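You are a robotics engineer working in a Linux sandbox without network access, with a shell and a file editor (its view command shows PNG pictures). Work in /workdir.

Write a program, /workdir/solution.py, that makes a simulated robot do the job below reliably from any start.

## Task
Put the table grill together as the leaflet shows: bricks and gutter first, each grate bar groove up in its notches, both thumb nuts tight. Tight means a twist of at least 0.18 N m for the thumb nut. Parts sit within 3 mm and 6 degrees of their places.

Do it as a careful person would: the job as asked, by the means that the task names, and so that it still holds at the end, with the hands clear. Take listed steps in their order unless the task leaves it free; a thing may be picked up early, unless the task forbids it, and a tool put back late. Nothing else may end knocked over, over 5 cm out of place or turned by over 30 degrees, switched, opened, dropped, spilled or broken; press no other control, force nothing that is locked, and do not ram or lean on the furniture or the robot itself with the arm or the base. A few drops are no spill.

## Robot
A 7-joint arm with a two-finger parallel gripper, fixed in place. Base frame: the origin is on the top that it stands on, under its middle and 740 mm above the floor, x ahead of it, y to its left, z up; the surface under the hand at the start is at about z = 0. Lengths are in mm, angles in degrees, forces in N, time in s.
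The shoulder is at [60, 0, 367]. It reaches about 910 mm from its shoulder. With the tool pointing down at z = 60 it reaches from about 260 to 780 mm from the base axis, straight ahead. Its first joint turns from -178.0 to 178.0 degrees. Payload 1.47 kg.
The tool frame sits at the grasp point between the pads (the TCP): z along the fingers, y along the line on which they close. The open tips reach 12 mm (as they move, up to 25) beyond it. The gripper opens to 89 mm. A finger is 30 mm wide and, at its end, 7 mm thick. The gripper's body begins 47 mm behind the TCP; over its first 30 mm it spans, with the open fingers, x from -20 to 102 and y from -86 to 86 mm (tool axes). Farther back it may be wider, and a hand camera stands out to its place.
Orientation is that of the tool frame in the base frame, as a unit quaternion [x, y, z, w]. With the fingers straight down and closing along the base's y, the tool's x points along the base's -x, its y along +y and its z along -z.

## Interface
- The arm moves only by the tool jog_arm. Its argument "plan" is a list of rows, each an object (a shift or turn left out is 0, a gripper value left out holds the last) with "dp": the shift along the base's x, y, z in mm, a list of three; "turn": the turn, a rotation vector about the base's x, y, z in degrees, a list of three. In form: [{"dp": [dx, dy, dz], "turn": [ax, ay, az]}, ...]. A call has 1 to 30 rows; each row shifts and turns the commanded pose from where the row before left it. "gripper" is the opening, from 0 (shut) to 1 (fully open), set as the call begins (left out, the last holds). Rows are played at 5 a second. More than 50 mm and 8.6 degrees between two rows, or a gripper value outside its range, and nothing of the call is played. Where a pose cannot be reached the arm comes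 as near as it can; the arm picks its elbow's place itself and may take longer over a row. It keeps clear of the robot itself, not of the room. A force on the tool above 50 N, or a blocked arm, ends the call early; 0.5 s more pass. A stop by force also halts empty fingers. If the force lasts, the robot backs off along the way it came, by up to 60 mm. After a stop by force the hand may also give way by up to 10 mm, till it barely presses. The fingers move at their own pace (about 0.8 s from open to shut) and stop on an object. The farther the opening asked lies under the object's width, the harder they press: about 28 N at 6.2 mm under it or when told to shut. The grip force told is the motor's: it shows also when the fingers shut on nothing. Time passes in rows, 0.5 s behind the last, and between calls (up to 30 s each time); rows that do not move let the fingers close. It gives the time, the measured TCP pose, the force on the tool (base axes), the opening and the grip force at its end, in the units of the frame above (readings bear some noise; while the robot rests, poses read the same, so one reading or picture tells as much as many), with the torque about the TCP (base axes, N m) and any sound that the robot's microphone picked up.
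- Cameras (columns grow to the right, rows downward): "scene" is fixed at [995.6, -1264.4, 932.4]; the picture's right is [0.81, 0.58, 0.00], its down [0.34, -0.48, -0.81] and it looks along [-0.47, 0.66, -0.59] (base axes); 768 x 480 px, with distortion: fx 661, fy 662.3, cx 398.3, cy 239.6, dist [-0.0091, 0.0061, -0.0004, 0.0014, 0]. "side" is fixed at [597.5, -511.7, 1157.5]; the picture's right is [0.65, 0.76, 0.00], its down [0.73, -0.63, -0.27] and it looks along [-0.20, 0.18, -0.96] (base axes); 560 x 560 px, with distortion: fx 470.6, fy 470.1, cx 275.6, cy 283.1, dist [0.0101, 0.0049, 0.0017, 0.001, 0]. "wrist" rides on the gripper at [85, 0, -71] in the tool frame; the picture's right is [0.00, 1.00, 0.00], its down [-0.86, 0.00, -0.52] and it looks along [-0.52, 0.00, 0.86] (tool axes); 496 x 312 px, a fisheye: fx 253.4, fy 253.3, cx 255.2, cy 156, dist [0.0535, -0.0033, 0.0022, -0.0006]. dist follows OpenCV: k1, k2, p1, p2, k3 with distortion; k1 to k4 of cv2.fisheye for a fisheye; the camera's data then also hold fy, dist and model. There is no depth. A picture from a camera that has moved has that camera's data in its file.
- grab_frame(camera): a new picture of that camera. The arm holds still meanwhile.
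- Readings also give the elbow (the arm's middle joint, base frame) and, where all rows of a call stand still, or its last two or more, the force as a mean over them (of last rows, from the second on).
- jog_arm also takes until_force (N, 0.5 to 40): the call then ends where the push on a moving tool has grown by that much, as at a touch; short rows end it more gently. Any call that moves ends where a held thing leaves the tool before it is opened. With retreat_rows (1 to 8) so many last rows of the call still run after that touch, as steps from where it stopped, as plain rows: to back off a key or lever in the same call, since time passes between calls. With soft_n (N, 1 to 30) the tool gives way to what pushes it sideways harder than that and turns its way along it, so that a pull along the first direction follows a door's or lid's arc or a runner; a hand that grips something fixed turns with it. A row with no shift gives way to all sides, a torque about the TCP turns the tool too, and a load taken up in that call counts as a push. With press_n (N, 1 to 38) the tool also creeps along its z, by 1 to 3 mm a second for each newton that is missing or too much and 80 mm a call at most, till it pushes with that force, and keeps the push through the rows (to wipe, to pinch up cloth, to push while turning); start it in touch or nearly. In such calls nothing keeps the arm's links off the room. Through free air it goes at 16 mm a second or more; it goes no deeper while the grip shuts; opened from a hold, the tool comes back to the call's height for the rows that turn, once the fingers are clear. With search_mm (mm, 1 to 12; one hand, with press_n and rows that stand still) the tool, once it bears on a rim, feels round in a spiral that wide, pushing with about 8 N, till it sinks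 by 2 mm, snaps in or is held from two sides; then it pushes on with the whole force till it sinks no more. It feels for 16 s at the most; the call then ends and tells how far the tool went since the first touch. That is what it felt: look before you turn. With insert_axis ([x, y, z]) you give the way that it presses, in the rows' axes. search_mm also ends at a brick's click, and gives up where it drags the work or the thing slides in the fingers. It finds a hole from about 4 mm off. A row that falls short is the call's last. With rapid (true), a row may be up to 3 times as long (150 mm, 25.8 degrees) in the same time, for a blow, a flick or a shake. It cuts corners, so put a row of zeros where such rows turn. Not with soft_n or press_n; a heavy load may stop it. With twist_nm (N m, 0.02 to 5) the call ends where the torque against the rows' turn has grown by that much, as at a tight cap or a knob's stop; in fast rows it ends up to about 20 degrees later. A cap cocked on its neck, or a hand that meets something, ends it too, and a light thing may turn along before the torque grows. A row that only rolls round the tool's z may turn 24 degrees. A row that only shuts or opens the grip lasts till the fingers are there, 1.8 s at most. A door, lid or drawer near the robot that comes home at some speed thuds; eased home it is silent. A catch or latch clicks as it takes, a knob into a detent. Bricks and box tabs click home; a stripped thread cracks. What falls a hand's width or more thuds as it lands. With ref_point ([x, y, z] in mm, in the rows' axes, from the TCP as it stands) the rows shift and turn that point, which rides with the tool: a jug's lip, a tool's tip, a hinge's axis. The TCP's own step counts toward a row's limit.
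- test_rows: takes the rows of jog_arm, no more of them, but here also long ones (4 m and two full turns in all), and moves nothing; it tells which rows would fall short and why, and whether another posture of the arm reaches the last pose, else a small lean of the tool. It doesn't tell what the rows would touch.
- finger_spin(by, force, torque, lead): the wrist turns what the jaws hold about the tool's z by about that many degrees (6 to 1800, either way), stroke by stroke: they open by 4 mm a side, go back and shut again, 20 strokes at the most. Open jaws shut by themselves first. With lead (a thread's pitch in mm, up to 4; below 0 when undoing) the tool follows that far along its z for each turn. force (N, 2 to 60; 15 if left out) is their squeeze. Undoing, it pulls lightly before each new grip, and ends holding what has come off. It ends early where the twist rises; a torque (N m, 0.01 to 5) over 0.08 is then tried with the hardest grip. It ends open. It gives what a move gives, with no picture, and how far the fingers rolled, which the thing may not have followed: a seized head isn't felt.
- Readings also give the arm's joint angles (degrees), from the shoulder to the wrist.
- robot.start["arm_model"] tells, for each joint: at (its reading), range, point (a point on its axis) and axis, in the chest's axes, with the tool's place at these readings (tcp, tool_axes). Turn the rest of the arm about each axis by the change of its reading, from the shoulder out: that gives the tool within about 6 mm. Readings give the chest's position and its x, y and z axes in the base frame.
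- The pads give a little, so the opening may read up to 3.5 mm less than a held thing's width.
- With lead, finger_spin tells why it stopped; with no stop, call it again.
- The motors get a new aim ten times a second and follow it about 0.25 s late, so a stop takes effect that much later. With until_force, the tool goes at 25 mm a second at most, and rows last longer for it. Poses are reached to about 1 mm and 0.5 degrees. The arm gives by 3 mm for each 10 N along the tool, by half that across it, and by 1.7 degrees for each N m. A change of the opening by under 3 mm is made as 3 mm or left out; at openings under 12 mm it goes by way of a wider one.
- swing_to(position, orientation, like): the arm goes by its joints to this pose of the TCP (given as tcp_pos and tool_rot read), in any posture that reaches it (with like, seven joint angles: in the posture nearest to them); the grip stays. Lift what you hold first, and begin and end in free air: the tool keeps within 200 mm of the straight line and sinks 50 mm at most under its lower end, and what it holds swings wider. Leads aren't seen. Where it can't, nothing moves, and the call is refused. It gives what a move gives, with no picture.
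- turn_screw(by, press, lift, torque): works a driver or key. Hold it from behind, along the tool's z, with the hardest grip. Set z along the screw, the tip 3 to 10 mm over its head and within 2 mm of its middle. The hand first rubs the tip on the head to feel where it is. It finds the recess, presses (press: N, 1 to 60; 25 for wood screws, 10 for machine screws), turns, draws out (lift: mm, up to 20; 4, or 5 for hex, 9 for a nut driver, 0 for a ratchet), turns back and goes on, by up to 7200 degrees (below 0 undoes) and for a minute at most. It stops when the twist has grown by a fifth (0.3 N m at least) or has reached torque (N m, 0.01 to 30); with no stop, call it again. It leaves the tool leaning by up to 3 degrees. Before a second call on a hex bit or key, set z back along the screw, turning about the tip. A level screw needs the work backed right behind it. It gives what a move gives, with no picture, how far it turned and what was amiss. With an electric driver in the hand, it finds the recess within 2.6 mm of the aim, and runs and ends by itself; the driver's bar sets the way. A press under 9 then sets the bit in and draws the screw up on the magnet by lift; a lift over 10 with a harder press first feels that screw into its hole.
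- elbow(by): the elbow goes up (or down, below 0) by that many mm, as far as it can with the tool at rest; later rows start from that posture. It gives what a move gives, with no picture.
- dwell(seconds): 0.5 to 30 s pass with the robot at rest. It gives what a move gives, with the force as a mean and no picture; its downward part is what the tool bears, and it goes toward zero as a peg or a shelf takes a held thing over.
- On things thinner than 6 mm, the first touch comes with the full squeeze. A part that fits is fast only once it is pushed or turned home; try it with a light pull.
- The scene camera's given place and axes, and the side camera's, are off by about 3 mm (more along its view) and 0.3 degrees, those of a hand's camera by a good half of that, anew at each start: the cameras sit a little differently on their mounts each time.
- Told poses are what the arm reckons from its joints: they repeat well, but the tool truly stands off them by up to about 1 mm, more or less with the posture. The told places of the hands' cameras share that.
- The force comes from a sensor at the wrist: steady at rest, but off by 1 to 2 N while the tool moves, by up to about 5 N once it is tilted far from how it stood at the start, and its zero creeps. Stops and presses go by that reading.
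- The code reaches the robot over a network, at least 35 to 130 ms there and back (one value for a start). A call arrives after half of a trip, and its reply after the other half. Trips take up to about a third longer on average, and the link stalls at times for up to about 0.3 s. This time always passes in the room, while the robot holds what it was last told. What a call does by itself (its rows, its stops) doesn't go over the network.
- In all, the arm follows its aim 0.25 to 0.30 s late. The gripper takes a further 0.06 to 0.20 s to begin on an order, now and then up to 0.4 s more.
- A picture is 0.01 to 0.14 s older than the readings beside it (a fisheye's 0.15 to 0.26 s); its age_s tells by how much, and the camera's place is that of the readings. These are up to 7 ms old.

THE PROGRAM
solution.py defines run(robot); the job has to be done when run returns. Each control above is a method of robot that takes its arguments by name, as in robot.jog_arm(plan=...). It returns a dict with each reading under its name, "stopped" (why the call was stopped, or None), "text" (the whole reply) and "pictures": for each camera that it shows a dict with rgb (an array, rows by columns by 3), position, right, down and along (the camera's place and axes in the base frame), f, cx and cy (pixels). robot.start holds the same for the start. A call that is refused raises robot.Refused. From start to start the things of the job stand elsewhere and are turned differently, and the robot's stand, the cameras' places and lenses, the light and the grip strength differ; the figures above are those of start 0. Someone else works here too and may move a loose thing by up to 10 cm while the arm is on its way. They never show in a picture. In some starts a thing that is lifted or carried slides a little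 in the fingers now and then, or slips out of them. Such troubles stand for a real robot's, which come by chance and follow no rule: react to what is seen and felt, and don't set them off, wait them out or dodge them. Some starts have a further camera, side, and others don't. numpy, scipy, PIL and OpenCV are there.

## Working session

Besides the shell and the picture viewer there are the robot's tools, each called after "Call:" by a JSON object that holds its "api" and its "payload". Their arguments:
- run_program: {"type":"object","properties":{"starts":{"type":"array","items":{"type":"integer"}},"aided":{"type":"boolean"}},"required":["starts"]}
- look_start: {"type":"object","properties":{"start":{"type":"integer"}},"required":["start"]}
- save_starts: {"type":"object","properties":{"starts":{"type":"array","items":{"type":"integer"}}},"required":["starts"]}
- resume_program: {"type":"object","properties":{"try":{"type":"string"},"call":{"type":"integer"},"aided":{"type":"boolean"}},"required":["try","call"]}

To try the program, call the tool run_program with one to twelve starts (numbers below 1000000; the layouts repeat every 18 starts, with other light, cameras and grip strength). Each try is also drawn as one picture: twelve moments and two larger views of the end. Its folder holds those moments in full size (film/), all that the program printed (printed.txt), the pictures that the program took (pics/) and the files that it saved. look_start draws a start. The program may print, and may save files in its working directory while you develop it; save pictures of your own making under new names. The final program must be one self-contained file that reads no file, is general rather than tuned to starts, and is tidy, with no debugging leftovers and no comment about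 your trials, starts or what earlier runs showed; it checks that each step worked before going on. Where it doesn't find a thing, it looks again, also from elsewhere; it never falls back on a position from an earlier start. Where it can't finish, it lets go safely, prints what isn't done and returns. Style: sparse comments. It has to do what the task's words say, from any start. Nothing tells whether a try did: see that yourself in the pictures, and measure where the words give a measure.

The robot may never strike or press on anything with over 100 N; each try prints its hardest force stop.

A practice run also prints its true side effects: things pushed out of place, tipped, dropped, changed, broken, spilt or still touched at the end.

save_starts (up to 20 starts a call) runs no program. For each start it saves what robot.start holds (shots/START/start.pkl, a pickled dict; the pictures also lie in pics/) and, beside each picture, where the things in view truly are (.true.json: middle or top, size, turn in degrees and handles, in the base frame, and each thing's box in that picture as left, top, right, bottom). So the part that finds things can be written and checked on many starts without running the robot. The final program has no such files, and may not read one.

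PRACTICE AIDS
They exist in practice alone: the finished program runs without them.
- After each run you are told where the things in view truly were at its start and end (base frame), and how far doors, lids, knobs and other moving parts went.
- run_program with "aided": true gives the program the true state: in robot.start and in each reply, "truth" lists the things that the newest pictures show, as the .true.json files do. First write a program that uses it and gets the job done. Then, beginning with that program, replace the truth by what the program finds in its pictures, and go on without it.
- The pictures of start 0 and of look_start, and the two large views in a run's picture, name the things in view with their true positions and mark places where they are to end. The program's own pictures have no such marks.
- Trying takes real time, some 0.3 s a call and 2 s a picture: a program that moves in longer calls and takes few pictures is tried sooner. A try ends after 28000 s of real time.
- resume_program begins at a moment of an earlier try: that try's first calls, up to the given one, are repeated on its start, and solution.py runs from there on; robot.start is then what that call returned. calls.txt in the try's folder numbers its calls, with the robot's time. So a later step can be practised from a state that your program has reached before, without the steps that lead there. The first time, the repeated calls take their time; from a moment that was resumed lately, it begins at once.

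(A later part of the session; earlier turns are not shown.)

```bash
cd /workdir && cat src/c_arm.py src/d_vision.py
```

```text
class Arm:
    """The robot's motions. `pose` is where the tool is, `aim` where it was sent, `holding` the width of what it holds."""

    def __init__(self, robot):
        self.robot = robot
        self.model = {key: np.array(value) for key, value in robot.start["arm_model"].items()}
        self.chest = np.array(robot.start["chest position"])
        self.holding = None
        self.barred, self.keep_out = [], None
        self.read(robot.start)
        self.aim = self.pose

    def read(self, reply):
        self.pose = rigid(reply["tcp_pos"], Rotation.from_quat(reply["tool_rot"]).as_matrix())
        self.width = reply["gripper_width"]
        self.force = np.array(reply["ft_force"])
        self.torque = np.array(reply["wrist_torque"])
        self.joints = np.array(reply["joint angles"])
        self.stopped = reply["stopped"] or "out of reach" * ("out of reach" in reply["text"])
        if self.stopped:
            self.aim = self.pose
        if self.holding and ("left the tool" in self.stopped or self.width < self.holding / 2):
            self.holding = None
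            raise Lost("a part slipped out of the fingers")

    def forward(self, joints):
        """The tool's pose at these joint angles, and each joint's axis and a point on it."""
        model, chain, axes, points = self.model, frame(*self.chest), [], []
        for axis, point, turn in zip(model["axis"], model["point"], np.radians(joints - model["at"])):
            axes.append(chain[:3, :3] @ axis)
            points.append(apply(chain, point))
            rotation = cv2.Rodrigues(axis * turn)[0]
            chain = chain @ rigid(point - rotation @ point, rotation)
        return chain @ rigid(model["tcp"], model["tool_axes"].T), np.array(axes), np.array(points)

    def is_clear(self, joints):
        """Whether the forearm and the wrist stay away from the cuboids of `keep_out`."""
        pose, axes, points = self.forward(joints)
        spine = np.vstack([points[4] - np.outer(range(0, 241, 40), axes[4]), apply(pose, WRIST)])
        return self.keep_out is None or distance(spine, self.keep_out).min() > 40

    def posture(self, pose):
        """Joint angles, elbow up and well inside their ranges, that reach the pose; else None."""
        if any(norm(difference(pose, other)) < 20 for other in self.barred):
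            return None
        x, y = pose[:2, 3]
        bearing = np.degrees(np.arctan2(y, x - self.model["point"][0, 0]))
        swivel = 48 * ramp(x, 350, 430) * ramp(y, -130, -50)  # keeps the forearm away from the fireplace
        joints = np.array([bearing - swivel, 15, swivel, 115, 0, 50, wrap(bearing - heading(pose))])
        low, high = (self.model["range"] + (2, -2)).T
        low[3] = STRAIGHTEST_ELBOW
        weight = np.array([1, 1, 1, 200, 200, 200])
        for _ in range(30):
            reached, axes, points = self.forward(joints)
            jacobian = np.c_[np.cross(axes, reached[:3, 3] - points), axes].T
            error = difference(reached, pose)
            if np.abs(error).max() < 0.2:
                return joints if self.is_clear(joints) else None
            error[3:] = np.radians(error[3:])
            system = np.vstack([jacobian * weight[:, None], np.diag([5, 5, 60, 5, 15, 5, 5])])
            step = np.degrees(np.linalg.lstsq(system, np.r_[error * weight, np.zeros(7)], rcond=None)[0])
            joints = np.clip(joints + step * min(1, 25 / np.abs(step).max()), low, high)
        return None

    def leg(self, pose, joints):
        """Goes to the pose by the joints. False if the robot finds no way or is stopped."""
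        try:
            reply = self.robot.swing_to(position=pose[:3, 3].tolist(), like=joints.tolist(),
                                        orientation=Rotation.from_matrix(pose[:3, :3]).as_quat().tolist())
        except self.robot.Refused:
            return False
        self.aim = pose
        self.read(reply)
        return not self.stopped

    def swing(self, pose):
        """Goes to the pose through free air: around what it has to keep out of, and in short legs if it must."""
        joints, self.stopped = self.posture(pose), ""
        if joints is None:
            raise Barred("a pose is out of reach")
        way, height = np.linspace(self.joints, joints, 9)[1:-1], min(self.pose[2, 3], pose[2, 3])
        if not all(map(self.is_clear, way)):
            detour = frame(y=-130) @ self.forward(way[3])[0]
            if (between := self.posture(detour)) is not None:
                self.leg(detour, between)
        if self.leg(pose, joints):
            return
        for between in np.linspace(self.joints, joints, 5)[1:-1]:
            tool = self.forward(between)[0]
            if self.stopped or not self.leg(raised(tool, max(0, height + 40 - tool[2, 3])), between):
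                break
        if self.stopped or not self.leg(pose, joints):
            self.barred.append(pose)
            raise Barred("the arm found no way to a pose")

    def move(self, pose, step=30.0, **options):
        """Goes straight to the pose. False if the move was stopped short."""
        start, change, self.aim = self.aim, difference(self.aim, pose), pose
        count = int(np.ceil(max(norm(change[:3]) / step, norm(change[3:]) / 6, 1)))
        rows = [{"dp": (change[:3] / count).tolist(), "turn": (change[3:] / count).tolist()}] * count
        for first in range(0, count, 30):
            self.read(self.robot.jog_arm(plan=rows[first:first + 30], **options))
            if "row's line" in self.stopped:
                done = np.clip(difference(start, self.pose)[:3] @ change[:3] / (change[:3] @ change[:3] + 1e-6), 0, 1)
                self.aim = rigid(start[:3, 3] + done * change[:3], from_vector(done * change)[:3, :3] @ start[:3, :3])
            if self.stopped:
                return False
        return True

    def move_to_height(self, height, step=30.0, **options):
        return self.move(raised(self.aim, height - self.aim[2, 3]), step, **options)

    def wait(self, rows=2, **options):
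        self.read(self.robot.jog_arm(plan=[{"dp": [0, 0, 0]}] * rows, **options))

    def grip(self, opening):
        self.holding = None
        self.wait(3, gripper=min(1.0, opening / FULL_OPENING))

    def picture(self):
        return self.robot.grab_frame(camera="wrist")["pictures"]["wrist"]


class View:
    """A wrist picture. `camera` is the camera's pose, with the mount's correction."""

    def __init__(self, picture, tool, opening, correction):
        self.tool, self.hand = tool, hand(round(opening))
        self.image = (255 * (picture["rgb"] / 255) ** 0.7).astype(np.float32)
        self.focus, self.middle = np.array([picture["f"], picture["fy"]]), np.array([picture["cx"], picture["cy"]])
        self.bend = np.r_[picture["dist"][::-1], 1]
        axes = Rotation.from_matrix(np.c_[picture["right"], picture["down"], picture["along"]]).as_matrix()
        self.told = rigid(apply(tool, CAMERA_PLACE), axes)
        self.camera = self.told @ correction

    def project(self, points):
        local = apply(inv(self.camera), points)
        radius = np.hypot(local[..., :1], local[..., 1:2]) + 1e-9
        angle = np.arctan2(radius, local[..., 2:])
        return local[..., :2] / radius * angle * np.polyval(self.bend, angle ** 2) * self.focus + self.middle

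    def sample(self, image, pixels, method=cv2.INTER_LINEAR):
        return cv2.remap(image, pixels.astype(np.float32), None, method)

    def shows(self, points, things):
        """Which points lie in the picture, with neither the hand nor these (shape, pose) before them."""
        pixels = self.project(points)
        seen = ((pixels > 4) & (pixels < np.array(self.image.shape[1::-1]) - 5)).all(1)
        for shape, pose in [(self.hand, self.tool), *things]:
            local, eye = apply(inv(pose), points), apply(inv(pose), self.camera[:3, 3])
            near = np.flatnonzero(seen & blocked(local, eye, shape.bounds + (-2, 2)))
            seen[near] = ~blocked(local[near], eye, shape.core)
        return seen

    def clear(self):
        """The part of the picture that the fingers leave free."""
        mask = np.ones(self.image.shape[:2], np.float32)
        for box in self.hand.core:
            corners = self.project(apply(self.tool, list(itertools.product(*box))))
            cv2.fillConvexPoly(mask, cv2.convexHull(corners.round().astype(np.int32)), 0)
        return mask

    def traces(self, shape, pose, things, reach):
        """The visible edge points of a shape and how the picture changes across them."""
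        points, along = apply(pose, shape.edges[:, :3]), shape.edges[:, 3:] @ pose[:3, :3].T
        pixels = self.project(points)
        tangent = self.project(points + along) - pixels
        length = norm(tangent, axis=1)
        seen = self.shows(points, [(shape, pose), *things]) & (length * norm(points - self.camera[:3, 3], axis=1) > 90)
        if seen.sum() < 6:
            return None
        points, pixels, tangent = points[seen], pixels[seen], tangent[seen] / length[seen, None]
        normal = tangent[:, ::-1] * (-1, 1)
        offsets = np.arange(-reach - 1, reach + 1.1, 0.25)
        across = pixels[:, None] + offsets[:, None] * normal[:, None]
        profile = sum(self.sample(self.image, across + k * tangent[:, None], cv2.INTER_CUBIC) for k in (-1.2, 0, 1.2))
        slope = (profile[:, 4:] - profile[:, :-4]) / 3
        gain = np.stack([((self.project(points + step) - pixels) * normal).sum(1) for step in np.eye(3) / 10], 1) * 10
        return Traces(points, gain, offsets[2:-2], slope)


@dataclass
class Traces:
    points: np.ndarray
    gain: np.ndarray
    offsets: np.ndarray
    slope: np.ndarray

    @classmethod
    def joined(cls, several):
        if several := [each for each in several if each]:
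            points, gain, slope = map(np.concatenate, zip(*((each.points, each.gain, each.slope) for each in several)))
            return cls(points, gain, several[0].offsets, slope)
        return None

    def jacobian(self, pose):
        """Pixels across each edge for each mm and degree along the axes of the pose."""
        gain, points = self.gain @ pose[:3, :3], apply(inv(pose), self.points)
        return np.c_[gain, np.radians(np.cross(points, gain))]

    def nearest(self, reach):
        """Offset and weight of the best edge near each point. Bright areas spread a little in pictures."""
        strength, rows = norm(self.slope, axis=2), np.arange(len(self.slope))
        inner, offsets = strength[:, 1:-1], self.offsets[1:-1]
        merit = inner * (inner >= strength[:, :-2]) * (inner > strength[:, 2:]) * np.exp(-0.5 * (offsets / reach) ** 2)
        best = merit.argmax(1) + 1
        before, peak, after = (strength[rows, best + k] for k in (-1, 0, 1))
        offset = self.offsets[best] + 0.125 * (before - after) / np.minimum(before - 2 * peak + after, -1e-6)
        offset += 0.3 * np.sign(self.slope[rows, best].sum(1))
        return offset, (merit.max(1) > 0) * (peak > 7) * np.minimum(peak / 25, 1) ** 2


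def refine(views, shape, pose, spread, things=(), axes=np.eye(4), credit=0):
    """Fits a shape's pose to the edges in the views.

    `spread` tells how far it may shift and turn along `axes`, which are given in the shape's own frame.
    Returns the pose and the share of its edges that the picture shows: of the long ones or the ends, whichever is less.
    """
    change, prior = np.zeros(6), np.diag(1 / (np.array(spread) + 1e-4) ** 2)
    for reach in (3, 2.5, 2, 1.5, 1.2, 1.2):
        moved = pose @ axes @ from_vector(change)
        traces = Traces.joined(view.traces(shape, moved @ inv(axes), things, reach) for view in views)
        if not traces:
            return pose, credit / (credit + 1)
        jacobian, (offset, weight) = traces.jacobian(moved), traces.nearest(reach)
        step = np.zeros(6)
        for _ in range(3):
            trust = weight / (1 + ((offset - jacobian @ step) / (0.4 * reach)) ** 2)
            step = np.linalg.solve(jacobian.T * trust @ jacobian + prior, jacobian.T @ (trust * offset) - prior @ change)
        change += step
    matched = (weight > 0.2) & (np.abs(offset - jacobian @ step) < 1)
    telling = np.abs(traces.jacobian(moved @ inv(axes))[:, :2])
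    share = min((matched @ telling + credit) / (telling.sum(0) + credit + 1))
    return pose @ axes @ from_vector(change) @ inv(axes), share


def slide(view, shape, pose, things, reach=60):
    """The pose, shifted along its length to where the view shows the shape's long top edges begin and end."""
    half, side, top = shape.edges[:, :3].max(0)
    ridges = np.vstack([line((-half - reach, y, top), (half + reach, y, top), 1) for y in (-side, side)])
    traces = view.traces(shape.showing(ridges), pose, things, 1)
    if not traces:
        return pose
    x, strength = apply(inv(pose), traces.points)[:, 0], np.minimum(norm(traces.slope, axis=2).max(1) / 22, 1)
    shifts = np.arange(-reach, reach + 1)
    covered = np.abs(x - shifts[:, None]) < half
    usual = np.median(strength[covered[reach]]) if covered[reach].any() else 1
    return pose @ frame(shifts[np.argmax(covered @ (strength - usual / 2) - np.abs(shifts) / 100)])


def fit(view, kind, pose, things):
    """The pose of a part that lies about here, and the share of its edges that the view shows."""
    shape, shiny = kind.shape, kind.colour is silvery
    if shiny:
        shape = shape.showing(shape.edges[shape.edges[:, 2] > 8])  # the sides mirror the table
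    pose, share = refine([view], shape, pose, (4, 4, 0, 0, 0, 0 if kind is NUT else 3), things)
    if shiny:
        pose, share = refine([view], shape, slide(view, shape, pose, things), (1.5, 1, 0, 0, 0, 1), things)
    return pose, share


def calibrate(views, shape, pose):
    """Fits the correction of the camera's mount along with the pose of a shape that lies on the table."""
    spread = np.r_[10, 10, 0.3, 0.05, 0.05, 5, 2.5, 2.5, 2.5, 0.2, 0.2, 0.2]
    change, prior = np.zeros(12), np.diag(1 / spread ** 2)
    for reach in (5, 4, 3, 3, 2.5, 2, 1.5, 1.2, 1.2, 1.2):
        moved, rows = pose @ from_vector(change[:6]), []
        for view in views:
            view.camera = view.told @ from_vector(change[6:])
            traces = view.traces(shape, moved, (), reach)
            if traces:
                rows.append(np.c_[traces.jacobian(moved), -traces.jacobian(view.camera), *traces.nearest(reach)])
        jacobian, offset, weight = np.split(np.vstack(rows), (12, 13), axis=1)
        weighted = jacobian * weight / (1 + (offset / (0.4 * reach)) ** 2)
        change += np.linalg.solve(weighted.T @ jacobian + prior, weighted.T @ offset[:, 0] - prior @ change)
    return from_vector(change[6:]), pose @ from_vector(change[:6])


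CELL = 2.0


def features(image, seen, colour):
    """Two layers of edge direction and one of the colour's match."""
    image = cv2.GaussianBlur(image, None, 1)
    dx, dy = (cv2.Sobel(image, -1, *order) / 8 for order in ((1, 0), (0, 1)))
    cos, sin, energy = (dy * dy - dx * dx).sum(2), -2 * (dx * dy).sum(2), (dx * dx + dy * dy).sum(2)
    layers = np.dstack([cos / (energy + 30), sin / (energy + 30), colour(*cv2.split(image + 1))])
    layers *= cv2.erode(seen, np.ones((7, 7)))[..., None]
    return cv2.GaussianBlur(layers.astype(np.float32), None, 1)


def plan_view(view, centre, height, cells, colour):
    """The picture's features as a map of a level plane."""
    steps = np.arange(-2 * cells[0], 2 * cells[0] + 1) * CELL / 2, np.arange(-2 * cells[1], 2 * cells[1] + 1) * CELL / 2
    x, y = np.meshgrid(*steps)
    pixels = view.project(np.dstack([x + centre[0], y + centre[1], np.full_like(x, height)]))
    return features(view.sample(view.image, pixels), view.sample(view.clear, pixels), colour)[::2, ::2]


def stencil(shape, height, yaw, cells, tinted):
    """What plan_view shows of a shape's edges at one height, and of its top."""
    def mark(points, layer, values):
        spots = (apply(frame(yaw=yaw), points)[:, :2] / CELL + cells).round().astype(int)
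        np.add.at(layers[..., layer], (spots[:, 1], spots[:, 0]), values)

    layers = np.zeros((2 * cells[1] + 1, 2 * cells[0] + 1, 3), np.float32)
    edges = shape.edges[(np.abs(shape.edges[:, 2] - height) < 3) & (shape.edges[:, 5] == 0)]
    twice = 2 * (np.arctan2(edges[:, 4], edges[:, 3]) + np.radians(yaw))
    lengthwise = np.abs(edges[:, 3]) > 0.7
    weights = np.where(lengthwise, lengthwise.sum(), (~lengthwise).sum()) ** -0.6
    mark(edges[:, :3], 0, np.cos(twice) * weights / weights.sum())
    mark(edges[:, :3], 1, np.sin(twice) * weights / weights.sum())
    if tinted:
        inside, around = shape.cover
        mark(inside, 2, 1 / len(inside))
        mark(around, 2, -1 / len(around))
    return layers


def search(view, shape, heights, colour, least, guess, reach, swing):
    """Scores and level poses within reach (mm) and swing (degrees) of a guess where the view shows the shape, best first."""
    radius = norm(np.abs(shape.bounds[0, :2]).max(1))
    turns = int(swing * np.radians(radius) / (1.5 * CELL) + 0.5)
    yaws = heading(guess) + (np.linspace(-swing, swing, 2 * turns + 1) if turns else np.zeros(1))
    corners = np.vstack([apply(frame(yaw=yaw), shape.corners) for yaw in yaws])
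    cells = (corners.max(0)[:2] / CELL).astype(int) + 8
    margin = (np.broadcast_to(reach, 2) / CELL).astype(int)
    scores = 0
    for index, height in enumerate(heights):
        plan = plan_view(view, guess[:2, 3], guess[2, 3] + height, cells + margin, colour)
        scores += np.array([cv2.matchTemplate(plan, stencil(shape, height, yaw, cells, index == 0), cv2.TM_CCORR)
                            for yaw in yaws]) / len(heights)
    best, found = scores.max(0), []
    x, y = np.meshgrid(*(np.arange(-count, count + 1) * CELL for count in margin))
    spots = np.dstack([x, y, 0 * x]) + guess[:3, 3]
    while len(found) < 12 and best.max() > least:
        row, column = np.unravel_index(best.argmax(), best.shape)
        pose = frame(*spots[row, column], yaws[scores[:, row, column].argmax()])
        found.append((best.max(), pose))
        best[(np.abs(apply(inv(pose), spots)[..., :2]) < np.diff(shape.bounds[0, :2]).T - 1).all(2)] = -1
    return found
```

```bash
cd /workdir && cat src/d_wfallen.py && sed -n 1,330p src/e_job.py
```

```text
CORNERS = np.array(list(itertools.product((-1, 1), repeat=3)))
EDGES = np.array([pair for pair in itertools.combinations(range(8), 2) if pair[0] ^ pair[1] in (1, 2, 4)])


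class Overview:
    """A view's features cast on a level plane, without the edges that the known things explain."""

    HEIGHT, CELLS = 40, np.array([190, 190])

    def __init__(self, view, centre, kind, things):
        self.eye, self.centre, self.half = view.camera[:3, 3], centre, kind.size / 2
        self.layers = plan_view(view, centre, self.HEIGHT, self.CELLS, kind.colour)
        self.layers[..., 2] -= cv2.GaussianBlur(self.layers[..., 2], None, self.half[1:].max() * 2 / CELL)
        known = np.zeros_like(self.layers)
        for shape, pose in things:
            if shape.edges is not None:
                points = apply(pose, shape.edges[:, :3])
                seen = view.shows(points, things)
                starts, ends = (self.cast(points + k * shape.edges[:, 3:] @ pose[:3, :3].T)[seen] for k in (-1.5, 1.5))
                for start, end in zip(starts, ends):
                    twice = complex(np.exp(2j * np.arctan2(*(end - start)[::-1])))
                    cv2.line(known, start.round().astype(int), end.round().astype(int), (twice.real, twice.imag, 0), 3)
        self.layers -= known * np.maximum((known * self.layers).sum(2, keepdims=True), 0)

    def cast(self, points):
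        rays = points - self.eye
        spots = self.eye[:2] + rays[..., :2] * (self.HEIGHT - self.eye[2]) / np.minimum(rays[..., 2:], -20)
        return ((spots - self.centre) / CELL + self.CELLS).astype(np.float32)

    def along(self, starts, ends, count):
        """The mean features along lines."""
        shares = ((np.arange(count) + 0.5) / count).astype(np.float32)
        return sum(cv2.remap(self.layers, starts + share * (ends - starts), None, cv2.INTER_LINEAR)
                   for share in shares) / count

    def support(self, poses):
        """How well the view shows the part's bounding box with its middle at each of these poses."""
        turns, middles = poses[:, :3, :3], poses[:, None, :3, 3]
        corners = self.cast(CORNERS * self.half @ turns.transpose(0, 2, 1) + middles)
        eye, faces = (self.eye - middles) @ turns, CORNERS[EDGES].sum(1) / 2
        seen = (eye * faces > self.half).any(2)
        score = 0
        for edges, count, weight in ((faces[:, 0] == 0, 8, 0.6), (faces[:, 0] != 0, 2, 0.4)):
            starts, ends = corners[:, EDGES[edges, 0]], corners[:, EDGES[edges, 1]]
            cos, sin, _ = self.along(starts, ends, count).transpose(2, 0, 1)
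            x, y = (ends - starts).transpose(2, 0, 1)
            length = np.hypot(x, y) * seen[:, edges] + 1e-3
            match = (cos * (x * x - y * y) + 2 * sin * x * y) / (x * x + y * y + 1)
            score += weight * (match * length).sum(1) / length.sum(1)
        inner = (corners + corners.reshape(-1, 2, 4, 2).mean(2).repeat(4, 1)) / 2
        return score + 0.7 * self.along(inner[:, :4], inner[:, 4:], 5)[..., 2].mean(1)


class Relief:
    """The heights of the known things around a spot, spread a little sideways."""

    CELLS = 200

    def __init__(self, centre, things):
        self.centre, heights = centre, np.zeros((2 * self.CELLS, 2 * self.CELLS), np.float32)
        boxes = [apply(pose, list(itertools.product(*box))) for shape, pose in things for box in shape.solid]
        for corners in sorted(boxes, key=lambda corners: corners[:, 2].max()):
            cv2.fillConvexPoly(heights, cv2.convexHull(self.cast(corners).round().astype(np.int32)), corners[:, 2].max())
        self.heights = cv2.dilate(heights, np.ones((7, 7)))

    def cast(self, points):
        return ((points[..., :2] - self.centre) / CELL + self.CELLS).astype(np.float32)

    def hover(self, poses, half):
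        """For boxes with their middles at these poses, how far the less supported half is from resting on something."""
        count = int(half[0] / 12) + 1
        spine = np.array(list(itertools.product(np.linspace(-1, 1, 2 * count + 1), (-1, 1), (-1, 1)))) * half
        points = spine.astype(np.float32) @ poses[:, :3, :3].transpose(0, 2, 1) + poses[:, None, :3, 3]
        gaps = points[..., 2] - cv2.remap(self.heights, self.cast(points), None, cv2.INTER_NEAREST)
        upended = np.abs(poses[:, 2, 0]) * half[0] > half[0] - half[1:].min()
        return np.where(upended, gaps.min(1), np.maximum(gaps[:, :-4 * count].min(1), gaps[:, 4 * count:].min(1)))


def hollowness(views, kind, pose, things):
    """Above 0 if the views show the part's top darker in its hollows than at both rims; below 0 if it is flat."""
    _, width, height = kind.size
    y, x = np.meshgrid(np.linspace(-1, 1, 21) * (width / 2 + 1), kind.hollows)
    points, dips = apply(pose, np.dstack([x, y, np.full_like(x, height)])), []
    for view in views:
        _, aside, above = apply(inv(pose), view.camera[:3, 3])
        if above > abs(aside):
            grey = view.sample(view.image, view.project(points)).sum(2)[view.shows(points[:, 10], things)] + 30
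            dips.extend(np.minimum(grey[:, :6].max(1), grey[:, -6:].max(1)) / grey[:, 5:-5].min(1) - 1)
    return np.clip(10 * np.percentile(dips, 40) - 0.9, -0.5, 0.5) if dips else 0


class Sighting:
    """Finds a fallen part, in any attitude, in views from several sides of where it is guessed to be."""

    def __init__(self, views, kind, guess, things):
        self.views, self.kind, self.things, self.half = views, kind, things, kind.size / 2
        self.middle = frame(z=self.half[2])
        self.guess, self.spot = guess @ self.middle, kind.middle(guess)[:2]
        self.overviews = [Overview(view, self.spot, kind, things) for view in views]
        self.relief = Relief(self.spot, things)
        self.random = np.random.default_rng(0)

    def scatter(self, count):
        """Random poses for the part's middle."""
        chance = np.array([np.exp(-size[2] / 25) for _, size in self.kind.lies])
        lies = np.array([lie[:3, :3].T for lie, _ in self.kind.lies])
        leaning, random = self.random.random(count) < 0.6, self.random
        angles = np.c_[random.uniform(-180, 180, count), random.normal(0, 18, (count, 2)) * leaning[:, None]]
        turns = Rotation.from_euler("ZYX", angles, degrees=True).as_matrix() @ random.choice(lies, count, p=chance / chance.sum())
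        heights = np.abs(turns[:, 2]) @ self.half + 100 * random.random(count) ** 2
        return rigid(np.c_[self.spot + random.normal(0, 55, (count, 2)), heights], turns)

    def beneath(self, count):
        """Random poses for the part's middle if it has come straight down."""
        changes = self.random.normal(size=(count, 6)) * (5, 5, 0, 0, 2, 3)
        changes[:, 3] = self.random.uniform(-180, 180, count) * (self.random.random(count) < 0.5)
        poses = self.guess @ from_vector(changes * (1, 1, 1, 0, 1, 1)) @ from_vector(changes * (0, 0, 0, 1, 0, 0))
        poses[:, 2, 3] -= self.relief.hover(poses, self.half) + self.random.uniform(-3, 20, count)
        return poses

    def oddity(self, poses):
        """The penalty for poses of the middle in which the part would sink into the table or hang in the air."""
        sunk = np.abs(poses[:, 2, :3]) @ self.half - poses[:, 2, 3]
        return np.maximum(sunk - 1.5, 0) / 20 + 0.3 * ramp(self.relief.hover(poses, self.half), 5, 17)

    def support(self, poses):
        return np.mean([overview.support(poses) for overview in self.overviews], 0) - self.oddity(poses)

    def leaders(self, poses, scores, count):
        """The best poses that differ from one another, and their scores."""
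        order = np.argsort(-scores)
        axes = poses[order, :3, 0] * np.sign(poses[order, :1, 0])
        cells = np.c_[poses[order, :3, 3] / 12, axes * self.half[0] / 12].round()
        chosen = order[np.sort(np.unique(cells, axis=0, return_index=True)[1])[:count]]
        return poses[chosen], scores[chosen]

    def discover(self):
        """Scores and poses, clear of the known things, where the views show the part; best first."""
        half = self.half
        spread = np.r_[half[0] / 8 + 2, 4, 4, np.degrees(4 / half[1:].max()), np.full(2, np.degrees(6 / half[0]))]
        batches = (draw(20000) for draw in [self.beneath] + 9 * [self.scatter])
        poses, scores = map(np.concatenate, zip(*(self.leaders(batch, self.support(batch), 100) for batch in batches)))
        for count in (1000, 500, 300, 200, 150, 100, 60, 40, 30, 20, 20, 20):
            poses, _ = self.leaders(poses, scores, count)
            tries = 12000 // len(poses)
            steps = self.random.normal(size=(len(poses), tries, 6)) * spread * np.linspace(0, 1.2, tries)[:, None]
            tried = poses[:, None] @ from_vector(steps.reshape(-1, 6)).reshape(-1, tries, 4, 4)
            scores = self.support(tried.reshape(-1, 4, 4)).reshape(-1, tries)
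            poses, scores = tried[np.arange(len(tried)), scores.argmax(1)], scores.max(1)
        poses, scores = self.leaders(poses, scores, 10)
        return [(score, pose) for score, pose in zip(scores, poses @ inv(self.middle)) if self.overlap(pose) < 5]

    def overlap(self, pose):
        return -min(gap(self.kind.shape, pose, *thing, 0) for thing in self.things)

    def contrast(self, pose, edges):
        """How clearly the views show these edges of the part, from 0 to 1; None if they are hidden."""
        shape = self.kind.shape.showing(edges)
        traces = Traces.joined(view.traces(shape, pose, self.things, 1.2) for view in self.views)
        if traces and len(traces.points) > len(edges) / 3:
            offset, weight = traces.nearest(1.2)
            return np.mean(np.sqrt(weight) * np.exp(-offset ** 2))
        return None

    def snap(self, pose):
        """Fits the part by its upper edges, as its sides may mirror the table. Returns the pose and its clarity."""
        shape, lever = self.kind.shape, np.maximum(self.half[[1, 0, 0]], 15)
        edges = shape.edges[(shape.edges[:, :3] - self.middle[:3, 3])[:, 1:] @ pose[2, 1:3] > -3.5]
        spread = np.r_[4, 3, 3, np.degrees(3 / lever)]
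        pose, _ = refine(self.views, shape.showing(edges), pose, spread, self.things, self.middle)
        return pose, (self.contrast(pose, edges) or 0) - self.oddity((pose @ self.middle)[None])[0]

    def merit(self, pose, clarity):
        """The clarity of a fit, with what speaks for or against its side being up."""
        kind = self.kind
        marks, blanks = (None if edges is None else self.contrast(pose, edges) for edges in (kind.marks, kind.blanks))
        clarity += 0.15 if marks is None else marks - (0.4 if blanks is None else blanks)
        return clarity + (hollowness(self.views, kind, pose, self.things) if kind.hollows else 0)

    def settle(self, guesses):
        """The pose that fits best from these guesses, rolled as the part's marks tell, and its clarity."""
        kind = self.kind
        fits = (self.snap(kind.rolled(guess, angle)) for guess in guesses for angle in range(0, 360, 30))
        best, _ = max(fits, key=lambda fit: fit[1])
        rolls = sorted((kind.rolled(best, angle) for angle in range(0, 360, 90)), key=tilt)
        return max(map(self.snap, rolls[:2 if kind.reversible else 4]), key=lambda fit: self.merit(*fit))

    def result(self):
        """The part's pose; None if the views don't show it."""
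        if found := self.discover():
            pose, clarity = self.settle([pose for _, pose in found[:2]])
            if found[0][0] + clarity > 1.05:
                return pose
        return None


CARRY_HEIGHT = 155
HEADROOM = 305  # how far to the left of the firebox the raised wrist is clear of the fireplace
ATTEMPTS = 15
FIRST_LOOKS = ((290, -330, 0), (420, -120, 0), (250, -520, -90))
# Camera places (x and y from the firebox, yaw, pitch), what tends to lie there, and how much doubt that allows.
LOOKOUTS = (
    ((260, -90, 0, 20), (BRICK, NUT), 0),
    ((260, 190, 0, 20), (NUT, HANDLE, BRICK), 0),
    ((175, 290, 0, 10), (RAIL, GUTTER, SHIELD, HANDLE), 0),
    ((80, 390, 90, 10), (RAIL, GUTTER, SHIELD, HANDLE), 0),
    ((80, -320, -90, 20), (BAR,), 0.27),
)
FURTHER_LOOKOUTS = ((260, 290, 0, 20), (130, 350, 90, 10), (150, 230, 0, 10), (170, 0, 0, 10), (260, -120, 0, 20),
                    (170, -300, -90, 20), (0, -340, -90, 20))
# Places before the firebox, in its frame, where a fallen part can be laid down.
BENCH = [frame(x, y, 0, yaw) for x in range(-155, 206, 45) for y in (-170, -205, -240) for yaw in range(0, 360, 30)]
# Where to try a part that catches: a spiral, drawn out along the fingers' pads, with small turns.
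NUDGES = [frame(*0.36 * k ** 0.55 * np.array([1.3 * np.cos(2.4 * k), 0.75 * np.sin(2.4 * k)]),
                yaw=min(0.04 * k, 0.45) * np.sin(1.7 * k)) for k in range(2, 52)]
SAG = 4.5  # how far a part may slide down in the fingers
TWIST = 0.26  # N m, with a margin over the 0.18 that count as tight


class Workplace:
    """What is known of the things on the table, and the looks that tell it."""

    def __init__(self, robot):
        self.arm = Arm(robot)
        self.correction = np.eye(4)
        self.box = None
        self.area = None
        self.parts, self.racks, self.misses = [], [], []

    def things(self, *but, box=None):
        """The known (shape, pose) on the table."""
        box = self.box if box is None else box
        parts = [(part.kind.shape, part.pose if part.seat is None else box @ part.seat)
                 for part in self.parts if part not in but]
        return [(FIREBOX, box), *parts, (ROBOT_FOOT, np.eye(4))]

    def loose(self, kind):
        return [part for part in self.parts if part.kind is kind and part.seat is None]

    def vacant(self, kind):
        return [seat for seat in kind.seats if not any(part.seat is seat for part in self.parts)]

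    def missing(self, kind):
        return len(kind.seats) - sum(part.kind is kind for part in self.parts)

    def missed(self, kind, pose):
        """How often the hand has failed to move a part from this pose."""
        return sum(norm(middle - kind.middle(pose)) < 4 for middle, _ in self.misses)

    def clearance(self, shape, pose, part, limit=5):
        """How near a shape comes to things other than the part, up to the limit."""
        near = [thing for thing in self.things(part) + self.racks if norm(thing[1][:2, 3] - pose[:2, 3]) < 350]
        return min([gap(shape, pose, *thing, limit) for thing in near], default=limit)

    def inset(self, shape, pose):
        """How far a shape lies within the area of the job's things."""
        points = apply(pose, shape.corners)[:, :2]
        return min((points - self.area[:, 0]).min(), (self.area[:, 1] - points).min())

    def overhang(self, tool, opening):
        """The cost of reaching out beyond the job's things, where furniture may stand."""
        points = apply(tool, hand(opening).skin[::8])
        return max(0, (self.area[:, 0] - points[:, :2]).max() - 50, (points[:, :2] - self.area[:, 1]).max() - 40) / 5

    def aloft(self, tool, rise=0.0):
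        """The tool's pose, raised: clear of the robot's foot, and with the wrist leaning in from the table's end."""
        x, y, z = tool[:3, 3]
        _, aside, up = apply(tool, WRIST) - (x, y, z)
        allowed = np.arcsin(np.clip((self.box[1, 3] + HEADROOM - y) / np.hypot(aside, up), -0.5, 1))
        lean = frame(roll=max(0, np.degrees(np.arctan2(aside, up) - allowed)))
        return rigid((max(x, 305) if abs(y) < 190 else x, y, z + rise), (lean @ tool)[:3, :3])

    def look(self, pose=None):
        if pose is not None:
            self.arm.swing(pose)
        self.arm.wait()
        return View(self.arm.picture(), self.arm.pose, self.arm.width, self.correction)

    def viewpoint(self, camera, target):
        """A pose of the tool that has the camera in this place and the target in the picture, if there is one."""
        for turn in sorted(range(-150, 181, 30), key=abs):
            yaw = heading(self.arm.aim) + turn
            ahead, _, up = apply(frame(yaw=-yaw), target - camera)
            pitch = 20 + np.degrees(np.arctan2(ahead, -up))
            tool = downward(*camera, yaw, pitch) @ inv(frame(*CAMERA_PLACE))
            if (-5 < pitch < 45 and np.allclose(self.aloft(tool), tool) and self.overhang(tool, 12) < 2
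                    and self.arm.posture(tool) is not None):
                return tool
        return None

    def look_around(self, kind, pose):
        """Views from up to three sides of a part that may lie about here."""
        middle, views = kind.middle(pose), []
        height = max(300, apply(pose, kind.shape.corners)[:, 2].max() + 150)
        self.arm.grip(12)
        for across in (-115, 115, 0, -190, 190, -55, 55, -250, 250):
            cameras = (apply(frame(*middle[:2], height, heading(pose)), (along, across, 0)) for along in (0, -90, 90))
            tools = (self.viewpoint(camera, middle) for camera in cameras)
            if len(views) < 3 and (tool := next((tool for tool in tools if tool is not None), None)) is not None:
                with contextlib.suppress(Barred):
                    views.append(self.look(tool))
        return views

    def find_firebox(self):
        for swing, (x, y, yaw) in itertools.product((30, 180), FIRST_LOOKS):
            view = self.look(downward(x, y, 250, yaw))
            for _, pose in search(view, FIREBOX, (100, 76, 35), dark, 0.25, frame(x, y, 0, 90), 120, swing)[:1]:
                turned = [downward(*(pose[:2, 3] + 35 * np.array(corner)), 250, yaw)
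                          for corner, yaw in (((1, -1), 90), ((1, 1), -90), ((1, 0), 180))]
                views = [view] + [self.look(tool) for tool in turned]
                correction, self.box = calibrate(views, FIREBOX, pose)
                if all(refine([each], FIREBOX, self.box, (1, 1, 0, 0, 0, 0.5))[1] > 0.5 for each in views):
                    self.correction = correction
                    self.arm.keep_out = FIREPLACE + self.box[:3, 3:]
                    return
        raise Trouble("the firebox was not found")

    def fit_firebox(self, view, guess, spread):
        return refine([view], FIREBOX_TOP, guess, (spread, spread, 0, 0, 0, spread / 2), self.things(box=guess)[1:])

    def refind_firebox(self, part):
        """Looks at the whole firebox, with the part in hand, in case that it has been moved."""
        for ahead in (0, 70, -50):
            view = self.look(downward(*self.box[:2, 3], 270, heading(self.arm.aim)) @ frame(ahead))
            part.pose = view.tool @ part.held
            guesses = [guess for reach, swing in ((20, 8), (110, 25))
                       for _, guess in search(view, FIREBOX_TOP, (100, 76), dark, 0, self.box, reach, swing)[:1]]
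            pose, share = max((self.fit_firebox(view, guess, 4) for guess in (self.box, *guesses)), key=lambda fit: fit[1])
            if share > 0.5:
                self.box = pose if norm(difference(self.box, pose)) > 2 else self.box
                return
        raise Trouble("the firebox is not where it was")

    def detect(self, view, kind, guess, reach, swing, things, allowance=0.0):
        """The level poses about the guess, clear of the things, where the view shows a part of the kind; best first."""
        swing, least = 0 if kind is NUT else swing, kind.merit - allowance
        solids, candidates, found = things + self.racks * (kind.rest == 0), [], []
        for score, pose in search(view, kind.shape, kind.levels, kind.colour, least - 1, guess, reach, swing):
            if any(gap(kind.shape, pose, *thing) < -3 for thing in solids):
                continue
            pose, share = fit(view, kind, pose, things)
            if score + share > least and share > 0.5 - allowance and self.missed(kind, pose) < 3:
                candidates.append((score + share, pose))
        for _, pose in sorted(candidates, key=lambda candidate: -candidate[0]):
            if all(gap(kind.shape, pose, *thing) > -1 for thing in things + [(kind.shape, other) for other in found]):
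                found.append(pose)
        return found

    def survey(self, *kinds):
        """Looks for the missing parts of these kinds: where they tend to lie, there again from aside, elsewhere."""
        aside = [(np.add(place, (-40, -30, 0, 0)), likely, max(doubt, 0.15)) for place, likely, doubt in LOOKOUTS]
        further = [(place, LEAFLET_ORDER, 0) for place in FURTHER_LOOKOUTS]
        for (x, y, yaw, pitch), likely, allowance in (*LOOKOUTS, *aside, *further):
            wanted = [kind for kind in likely if kind in kinds and self.missing(kind)]
            camera = downward(*(self.box[:2, 3] + (x, y)), 305, yaw, pitch)
            tool = camera @ inv(frame(*CAMERA_PLACE))
            if not wanted or self.arm.posture(tool) is None:
                continue
            view = self.look(tool)
            for kind in wanted:
                guess = frame(*apply(camera, (-150, 0, 250))[:2], kind.rest, 90 * (kind is BAR))
                swing = 90 if kind in (BRICK, HANDLE) or likely is LEAFLET_ORDER else 30
                found = self.detect(view, kind, guess, 230, swing, self.things(), allowance)
                self.parts += [Part(kind, pose) for pose in found[:self.missing(kind)]]

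    def find_level(self, views, part):
        """The pose of a part that lies level on the table, the rails' rack or the grate, if two views agree on it."""
        for height in (0, RAIL.rest, 100):
            guess = frame(*part.pose[:2, 3], height)
            found = [pose for view in views for pose in self.detect(view, part.kind, guess, 150, 90, self.things(part), 0.2)]
            for pose, other in itertools.combinations(found, 2):
                if norm(difference(pose, other)[:3]) < 3:
                    return pose
        return None

    def sight(self, part):
        """Looks for a fallen part about its pose. False if it isn't seen."""
        views = self.look_around(part.kind, part.pose)
        if len(views) < 2:
            return False
        if part.kind is NUT:
            pose = self.find_level(views, part)
        else:
            pose = Sighting(views, part.kind, part.pose, self.things(part) + self.racks).result()
        if pose is not None:
            part.pose = pose
        return pose is not None

    def locate(self, part):
        """Finds a fallen part, searching ever farther around. False if it isn't found."""
        kind, last = part.kind, part.pose
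        around = [shift(length, bearing) @ last for length in (130, 260) for bearing in range(0, 360, 60)]
        for guess in [last] + [pose for pose in around if self.inset(NUT.shape, pose) > -40]:
            part.pose = guess
            if self.sight(part) and (norm(kind.middle(part.pose)[:2] - kind.middle(guess)[:2]) < 25
                                     and abs(part.pose[:3, 0] @ guess[:3, 0]) > 0.9 or self.sight(part)):
                return True
        return False

    def prepare(self):
        self.find_firebox()
        self.survey(*LEAFLET_ORDER)
        for rack, kinds in ((RAIL_RACK, (RAIL, SHIELD)), (BAR_RACK, (BAR,))):
            if poses := [part.pose for part in self.parts if part.kind in kinds]:
                self.racks.append((rack, frame(*np.mean(poses, 0)[:2, 3], 0, heading(poses[0]))))
        points = np.vstack([apply(pose, shape.skin) for shape, pose in self.things()[:-1]])
        self.area = np.c_[points.min(0), points.max(0)][:2]


@dataclass
class Plan:
    """How to move a part: by which grip, from which of its equal poses, and to which pose in the firebox's frame."""

    grip: Grip
    take: np.ndarray
    goal: np.ndarray


class Planner(Workplace):
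    """Chooses grips and poses that keep the hand clear of things."""

    def above(self, tool, kind, pose):
        """The tool's pose for carrying a part over this pose."""
        heights = apply(pose, kind.shape.corners)[:, 2]
        return self.aloft(tool, max(CARRY_HEIGHT - heights.min(), heights.max() + 75 - tool[2, 3]))

    def vantage(self, tool, kind, pose):
        """The tool's pose, moved on until the camera stands beyond the near end of the part."""
        beyond = apply(inv(tool) @ pose, kind.shape.corners)[:, 0].max() + 5 - CAMERA_PLACE[0]
        further = tool @ frame(max(beyond, 0))
        return tool if self.arm.posture(further) is None else further

    def posture_above(self, tool, kind, pose):
        """The arm's posture above this pose of the tool; None unless both are in reach."""
        return None if self.arm.posture(tool) is None else self.arm.posture(self.above(tool, kind, pose))

    def room(self, tool, opening, part, margin=-np.inf):
        """The cost of having the hand here, by how near it comes to things; infinite if nearer than the margin."""
        if tilt(tool) < 113 or hand(opening).bottom(tool) < 0.3:
            return np.inf
        least = self.clearance(hand(opening), tool, part)
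        return np.inf if least < margin else 5 - least + 4 * max(0, 1.5 - least) + self.overhang(tool, opening)

    def blindness(self, tool):
        """The cost of placing with the camera turned away from the firebox's middle."""
        return norm(apply(inv(self.box) @ tool, CAMERA_PLACE)[:2] * (1, 0.5)) / 100

    def takes(self, part, poses, grips):
        """The costs, grips and poses for taking the part, given the equal poses in which it lies; best first."""
        margin, options = max(1.2 - 0.7 * self.missed(part.kind, poses[0]), -1), []
        for grip, take in itertools.product(grips, poses):
            tool = take @ grip.pose
            cost = grip.cost + self.room(tool, grip.opening, part, margin if grip.lie is not None else -np.inf)
            if grip.lie is not None and cost < np.inf:
                cost += 8 * sum(norm(difference(tool, miss)) < 10 for _, miss in self.misses)
                if np.inf in (self.room(tool, grip.width, part, margin),
                              self.room(tool @ frame(z=-20), grip.opening, part, margin)):
                    continue
            options.append((cost, grip, take))
        return sorted(options, key=lambda option: option[0])

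    def can_take(self, part, pose, grips):
        return any(cost < 14 and self.posture_above(take @ grip.pose, part.kind, take) is not None
                   for cost, grip, take in self.takes(part, part.kind.twins(pose), grips))

    def plan(self, part, grips, poses, goals, limit=np.inf, suits=lambda pose: True):
        """The cheapest way to bring the part to one of the goals for its grip, if any is cheaper than the limit."""
        @functools.cache
        def gives(grip):
            tools = [(self.box @ goal @ inv(grip.held), goal) for goal in goals(grip)]
            options = [(self.room(tool, grip.release, part) + self.blindness(tool), tool, goal) for tool, goal in tools]
            return sorted(options, key=lambda option: option[0])

        def travel(start, end):
            way = (self.arm.forward(joints)[0] for joints in np.linspace(start, end, 7)[1:-1])
            return abs(end[6] - start[6]) / 200 + max(self.overhang(tool, 40) for tool in way) / 2

        best = None
        for cost, grip, take in self.takes(part, poses, grips):
            if cost >= limit or (start := self.posture_above(take @ grip.pose, part.kind, take)) is None:
                continue
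            cost += travel(self.arm.joints, start)
            for more, tool, goal in gives(grip):
                if cost + more >= limit or (end := self.posture_above(tool, part.kind, self.box @ goal)) is None:
                    continue
                more += travel(start, end)
                if cost + more < limit and suits(self.box @ goal):
                    limit, best = cost + more, Plan(grip, take, goal)
        return best

    def plan_seating(self, part, seat, grips, limit=np.inf):
        return self.plan(part, grips, part.kind.twins(part.pose), lambda grip: part.kind.twins(seat), limit)

    def plan_transfer(self, part, grips, stance, later):
        """A way to rest the part on the bench, with a grip's lie in this stance, so that `later` grips can take it."""
        @functools.cache
        def places(lie):
            resting = stance @ inv(np.frombuffer(lie).reshape(4, 4))
            goals = (spot @ raised(resting, -shape.bottom(resting)) for spot in BENCH)
            return [goal for goal in goals if self.inset(shape, self.box @ goal) > -10 and is_new(self.box @ goal)
                    and all(self.clearance(shape, raised(self.box @ goal, z), part, 13) > 12 for z in (0, 30, 60))]

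        def is_new(pose):
            return max(distance(apply(inv(part.pose) @ pose, shape.corners), shape.bounds)) > 10

        kind, shape = part.kind, part.kind.shape
        poses = kind.twins(part.pose) if kind is NUT else [part.pose]
        poses += [kind.rolled(pose, 180) for pose in poses if kind.reversible]
        return self.plan(part, grips, poses, lambda grip: places(grip.lie.tobytes()), 30,
                         lambda pose: self.can_take(part, pose, later))

    def headroom(self, part, pose):
        """How near the part would come to things if lifted straight up from this pose."""
        return min(self.clearance(part.kind.shape, raised(pose, height), part) for height in range(15, 120, 15))

    def is_free(self, part, pose):
        """Whether the part could be gripped and lifted straight up from this pose."""
        kind = part.kind
        return (self.headroom(part, pose) > 4
                and any(self.clearance(hand(grip.opening), twin @ grip.pose, part) > 1.5
                        for grip in kind.grips for twin in kind.twins(pose)))

    def plan_tug(self, part):
        """The grip, the tool's pose and the shift by which a part can be drawn free, if there are any."""
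```

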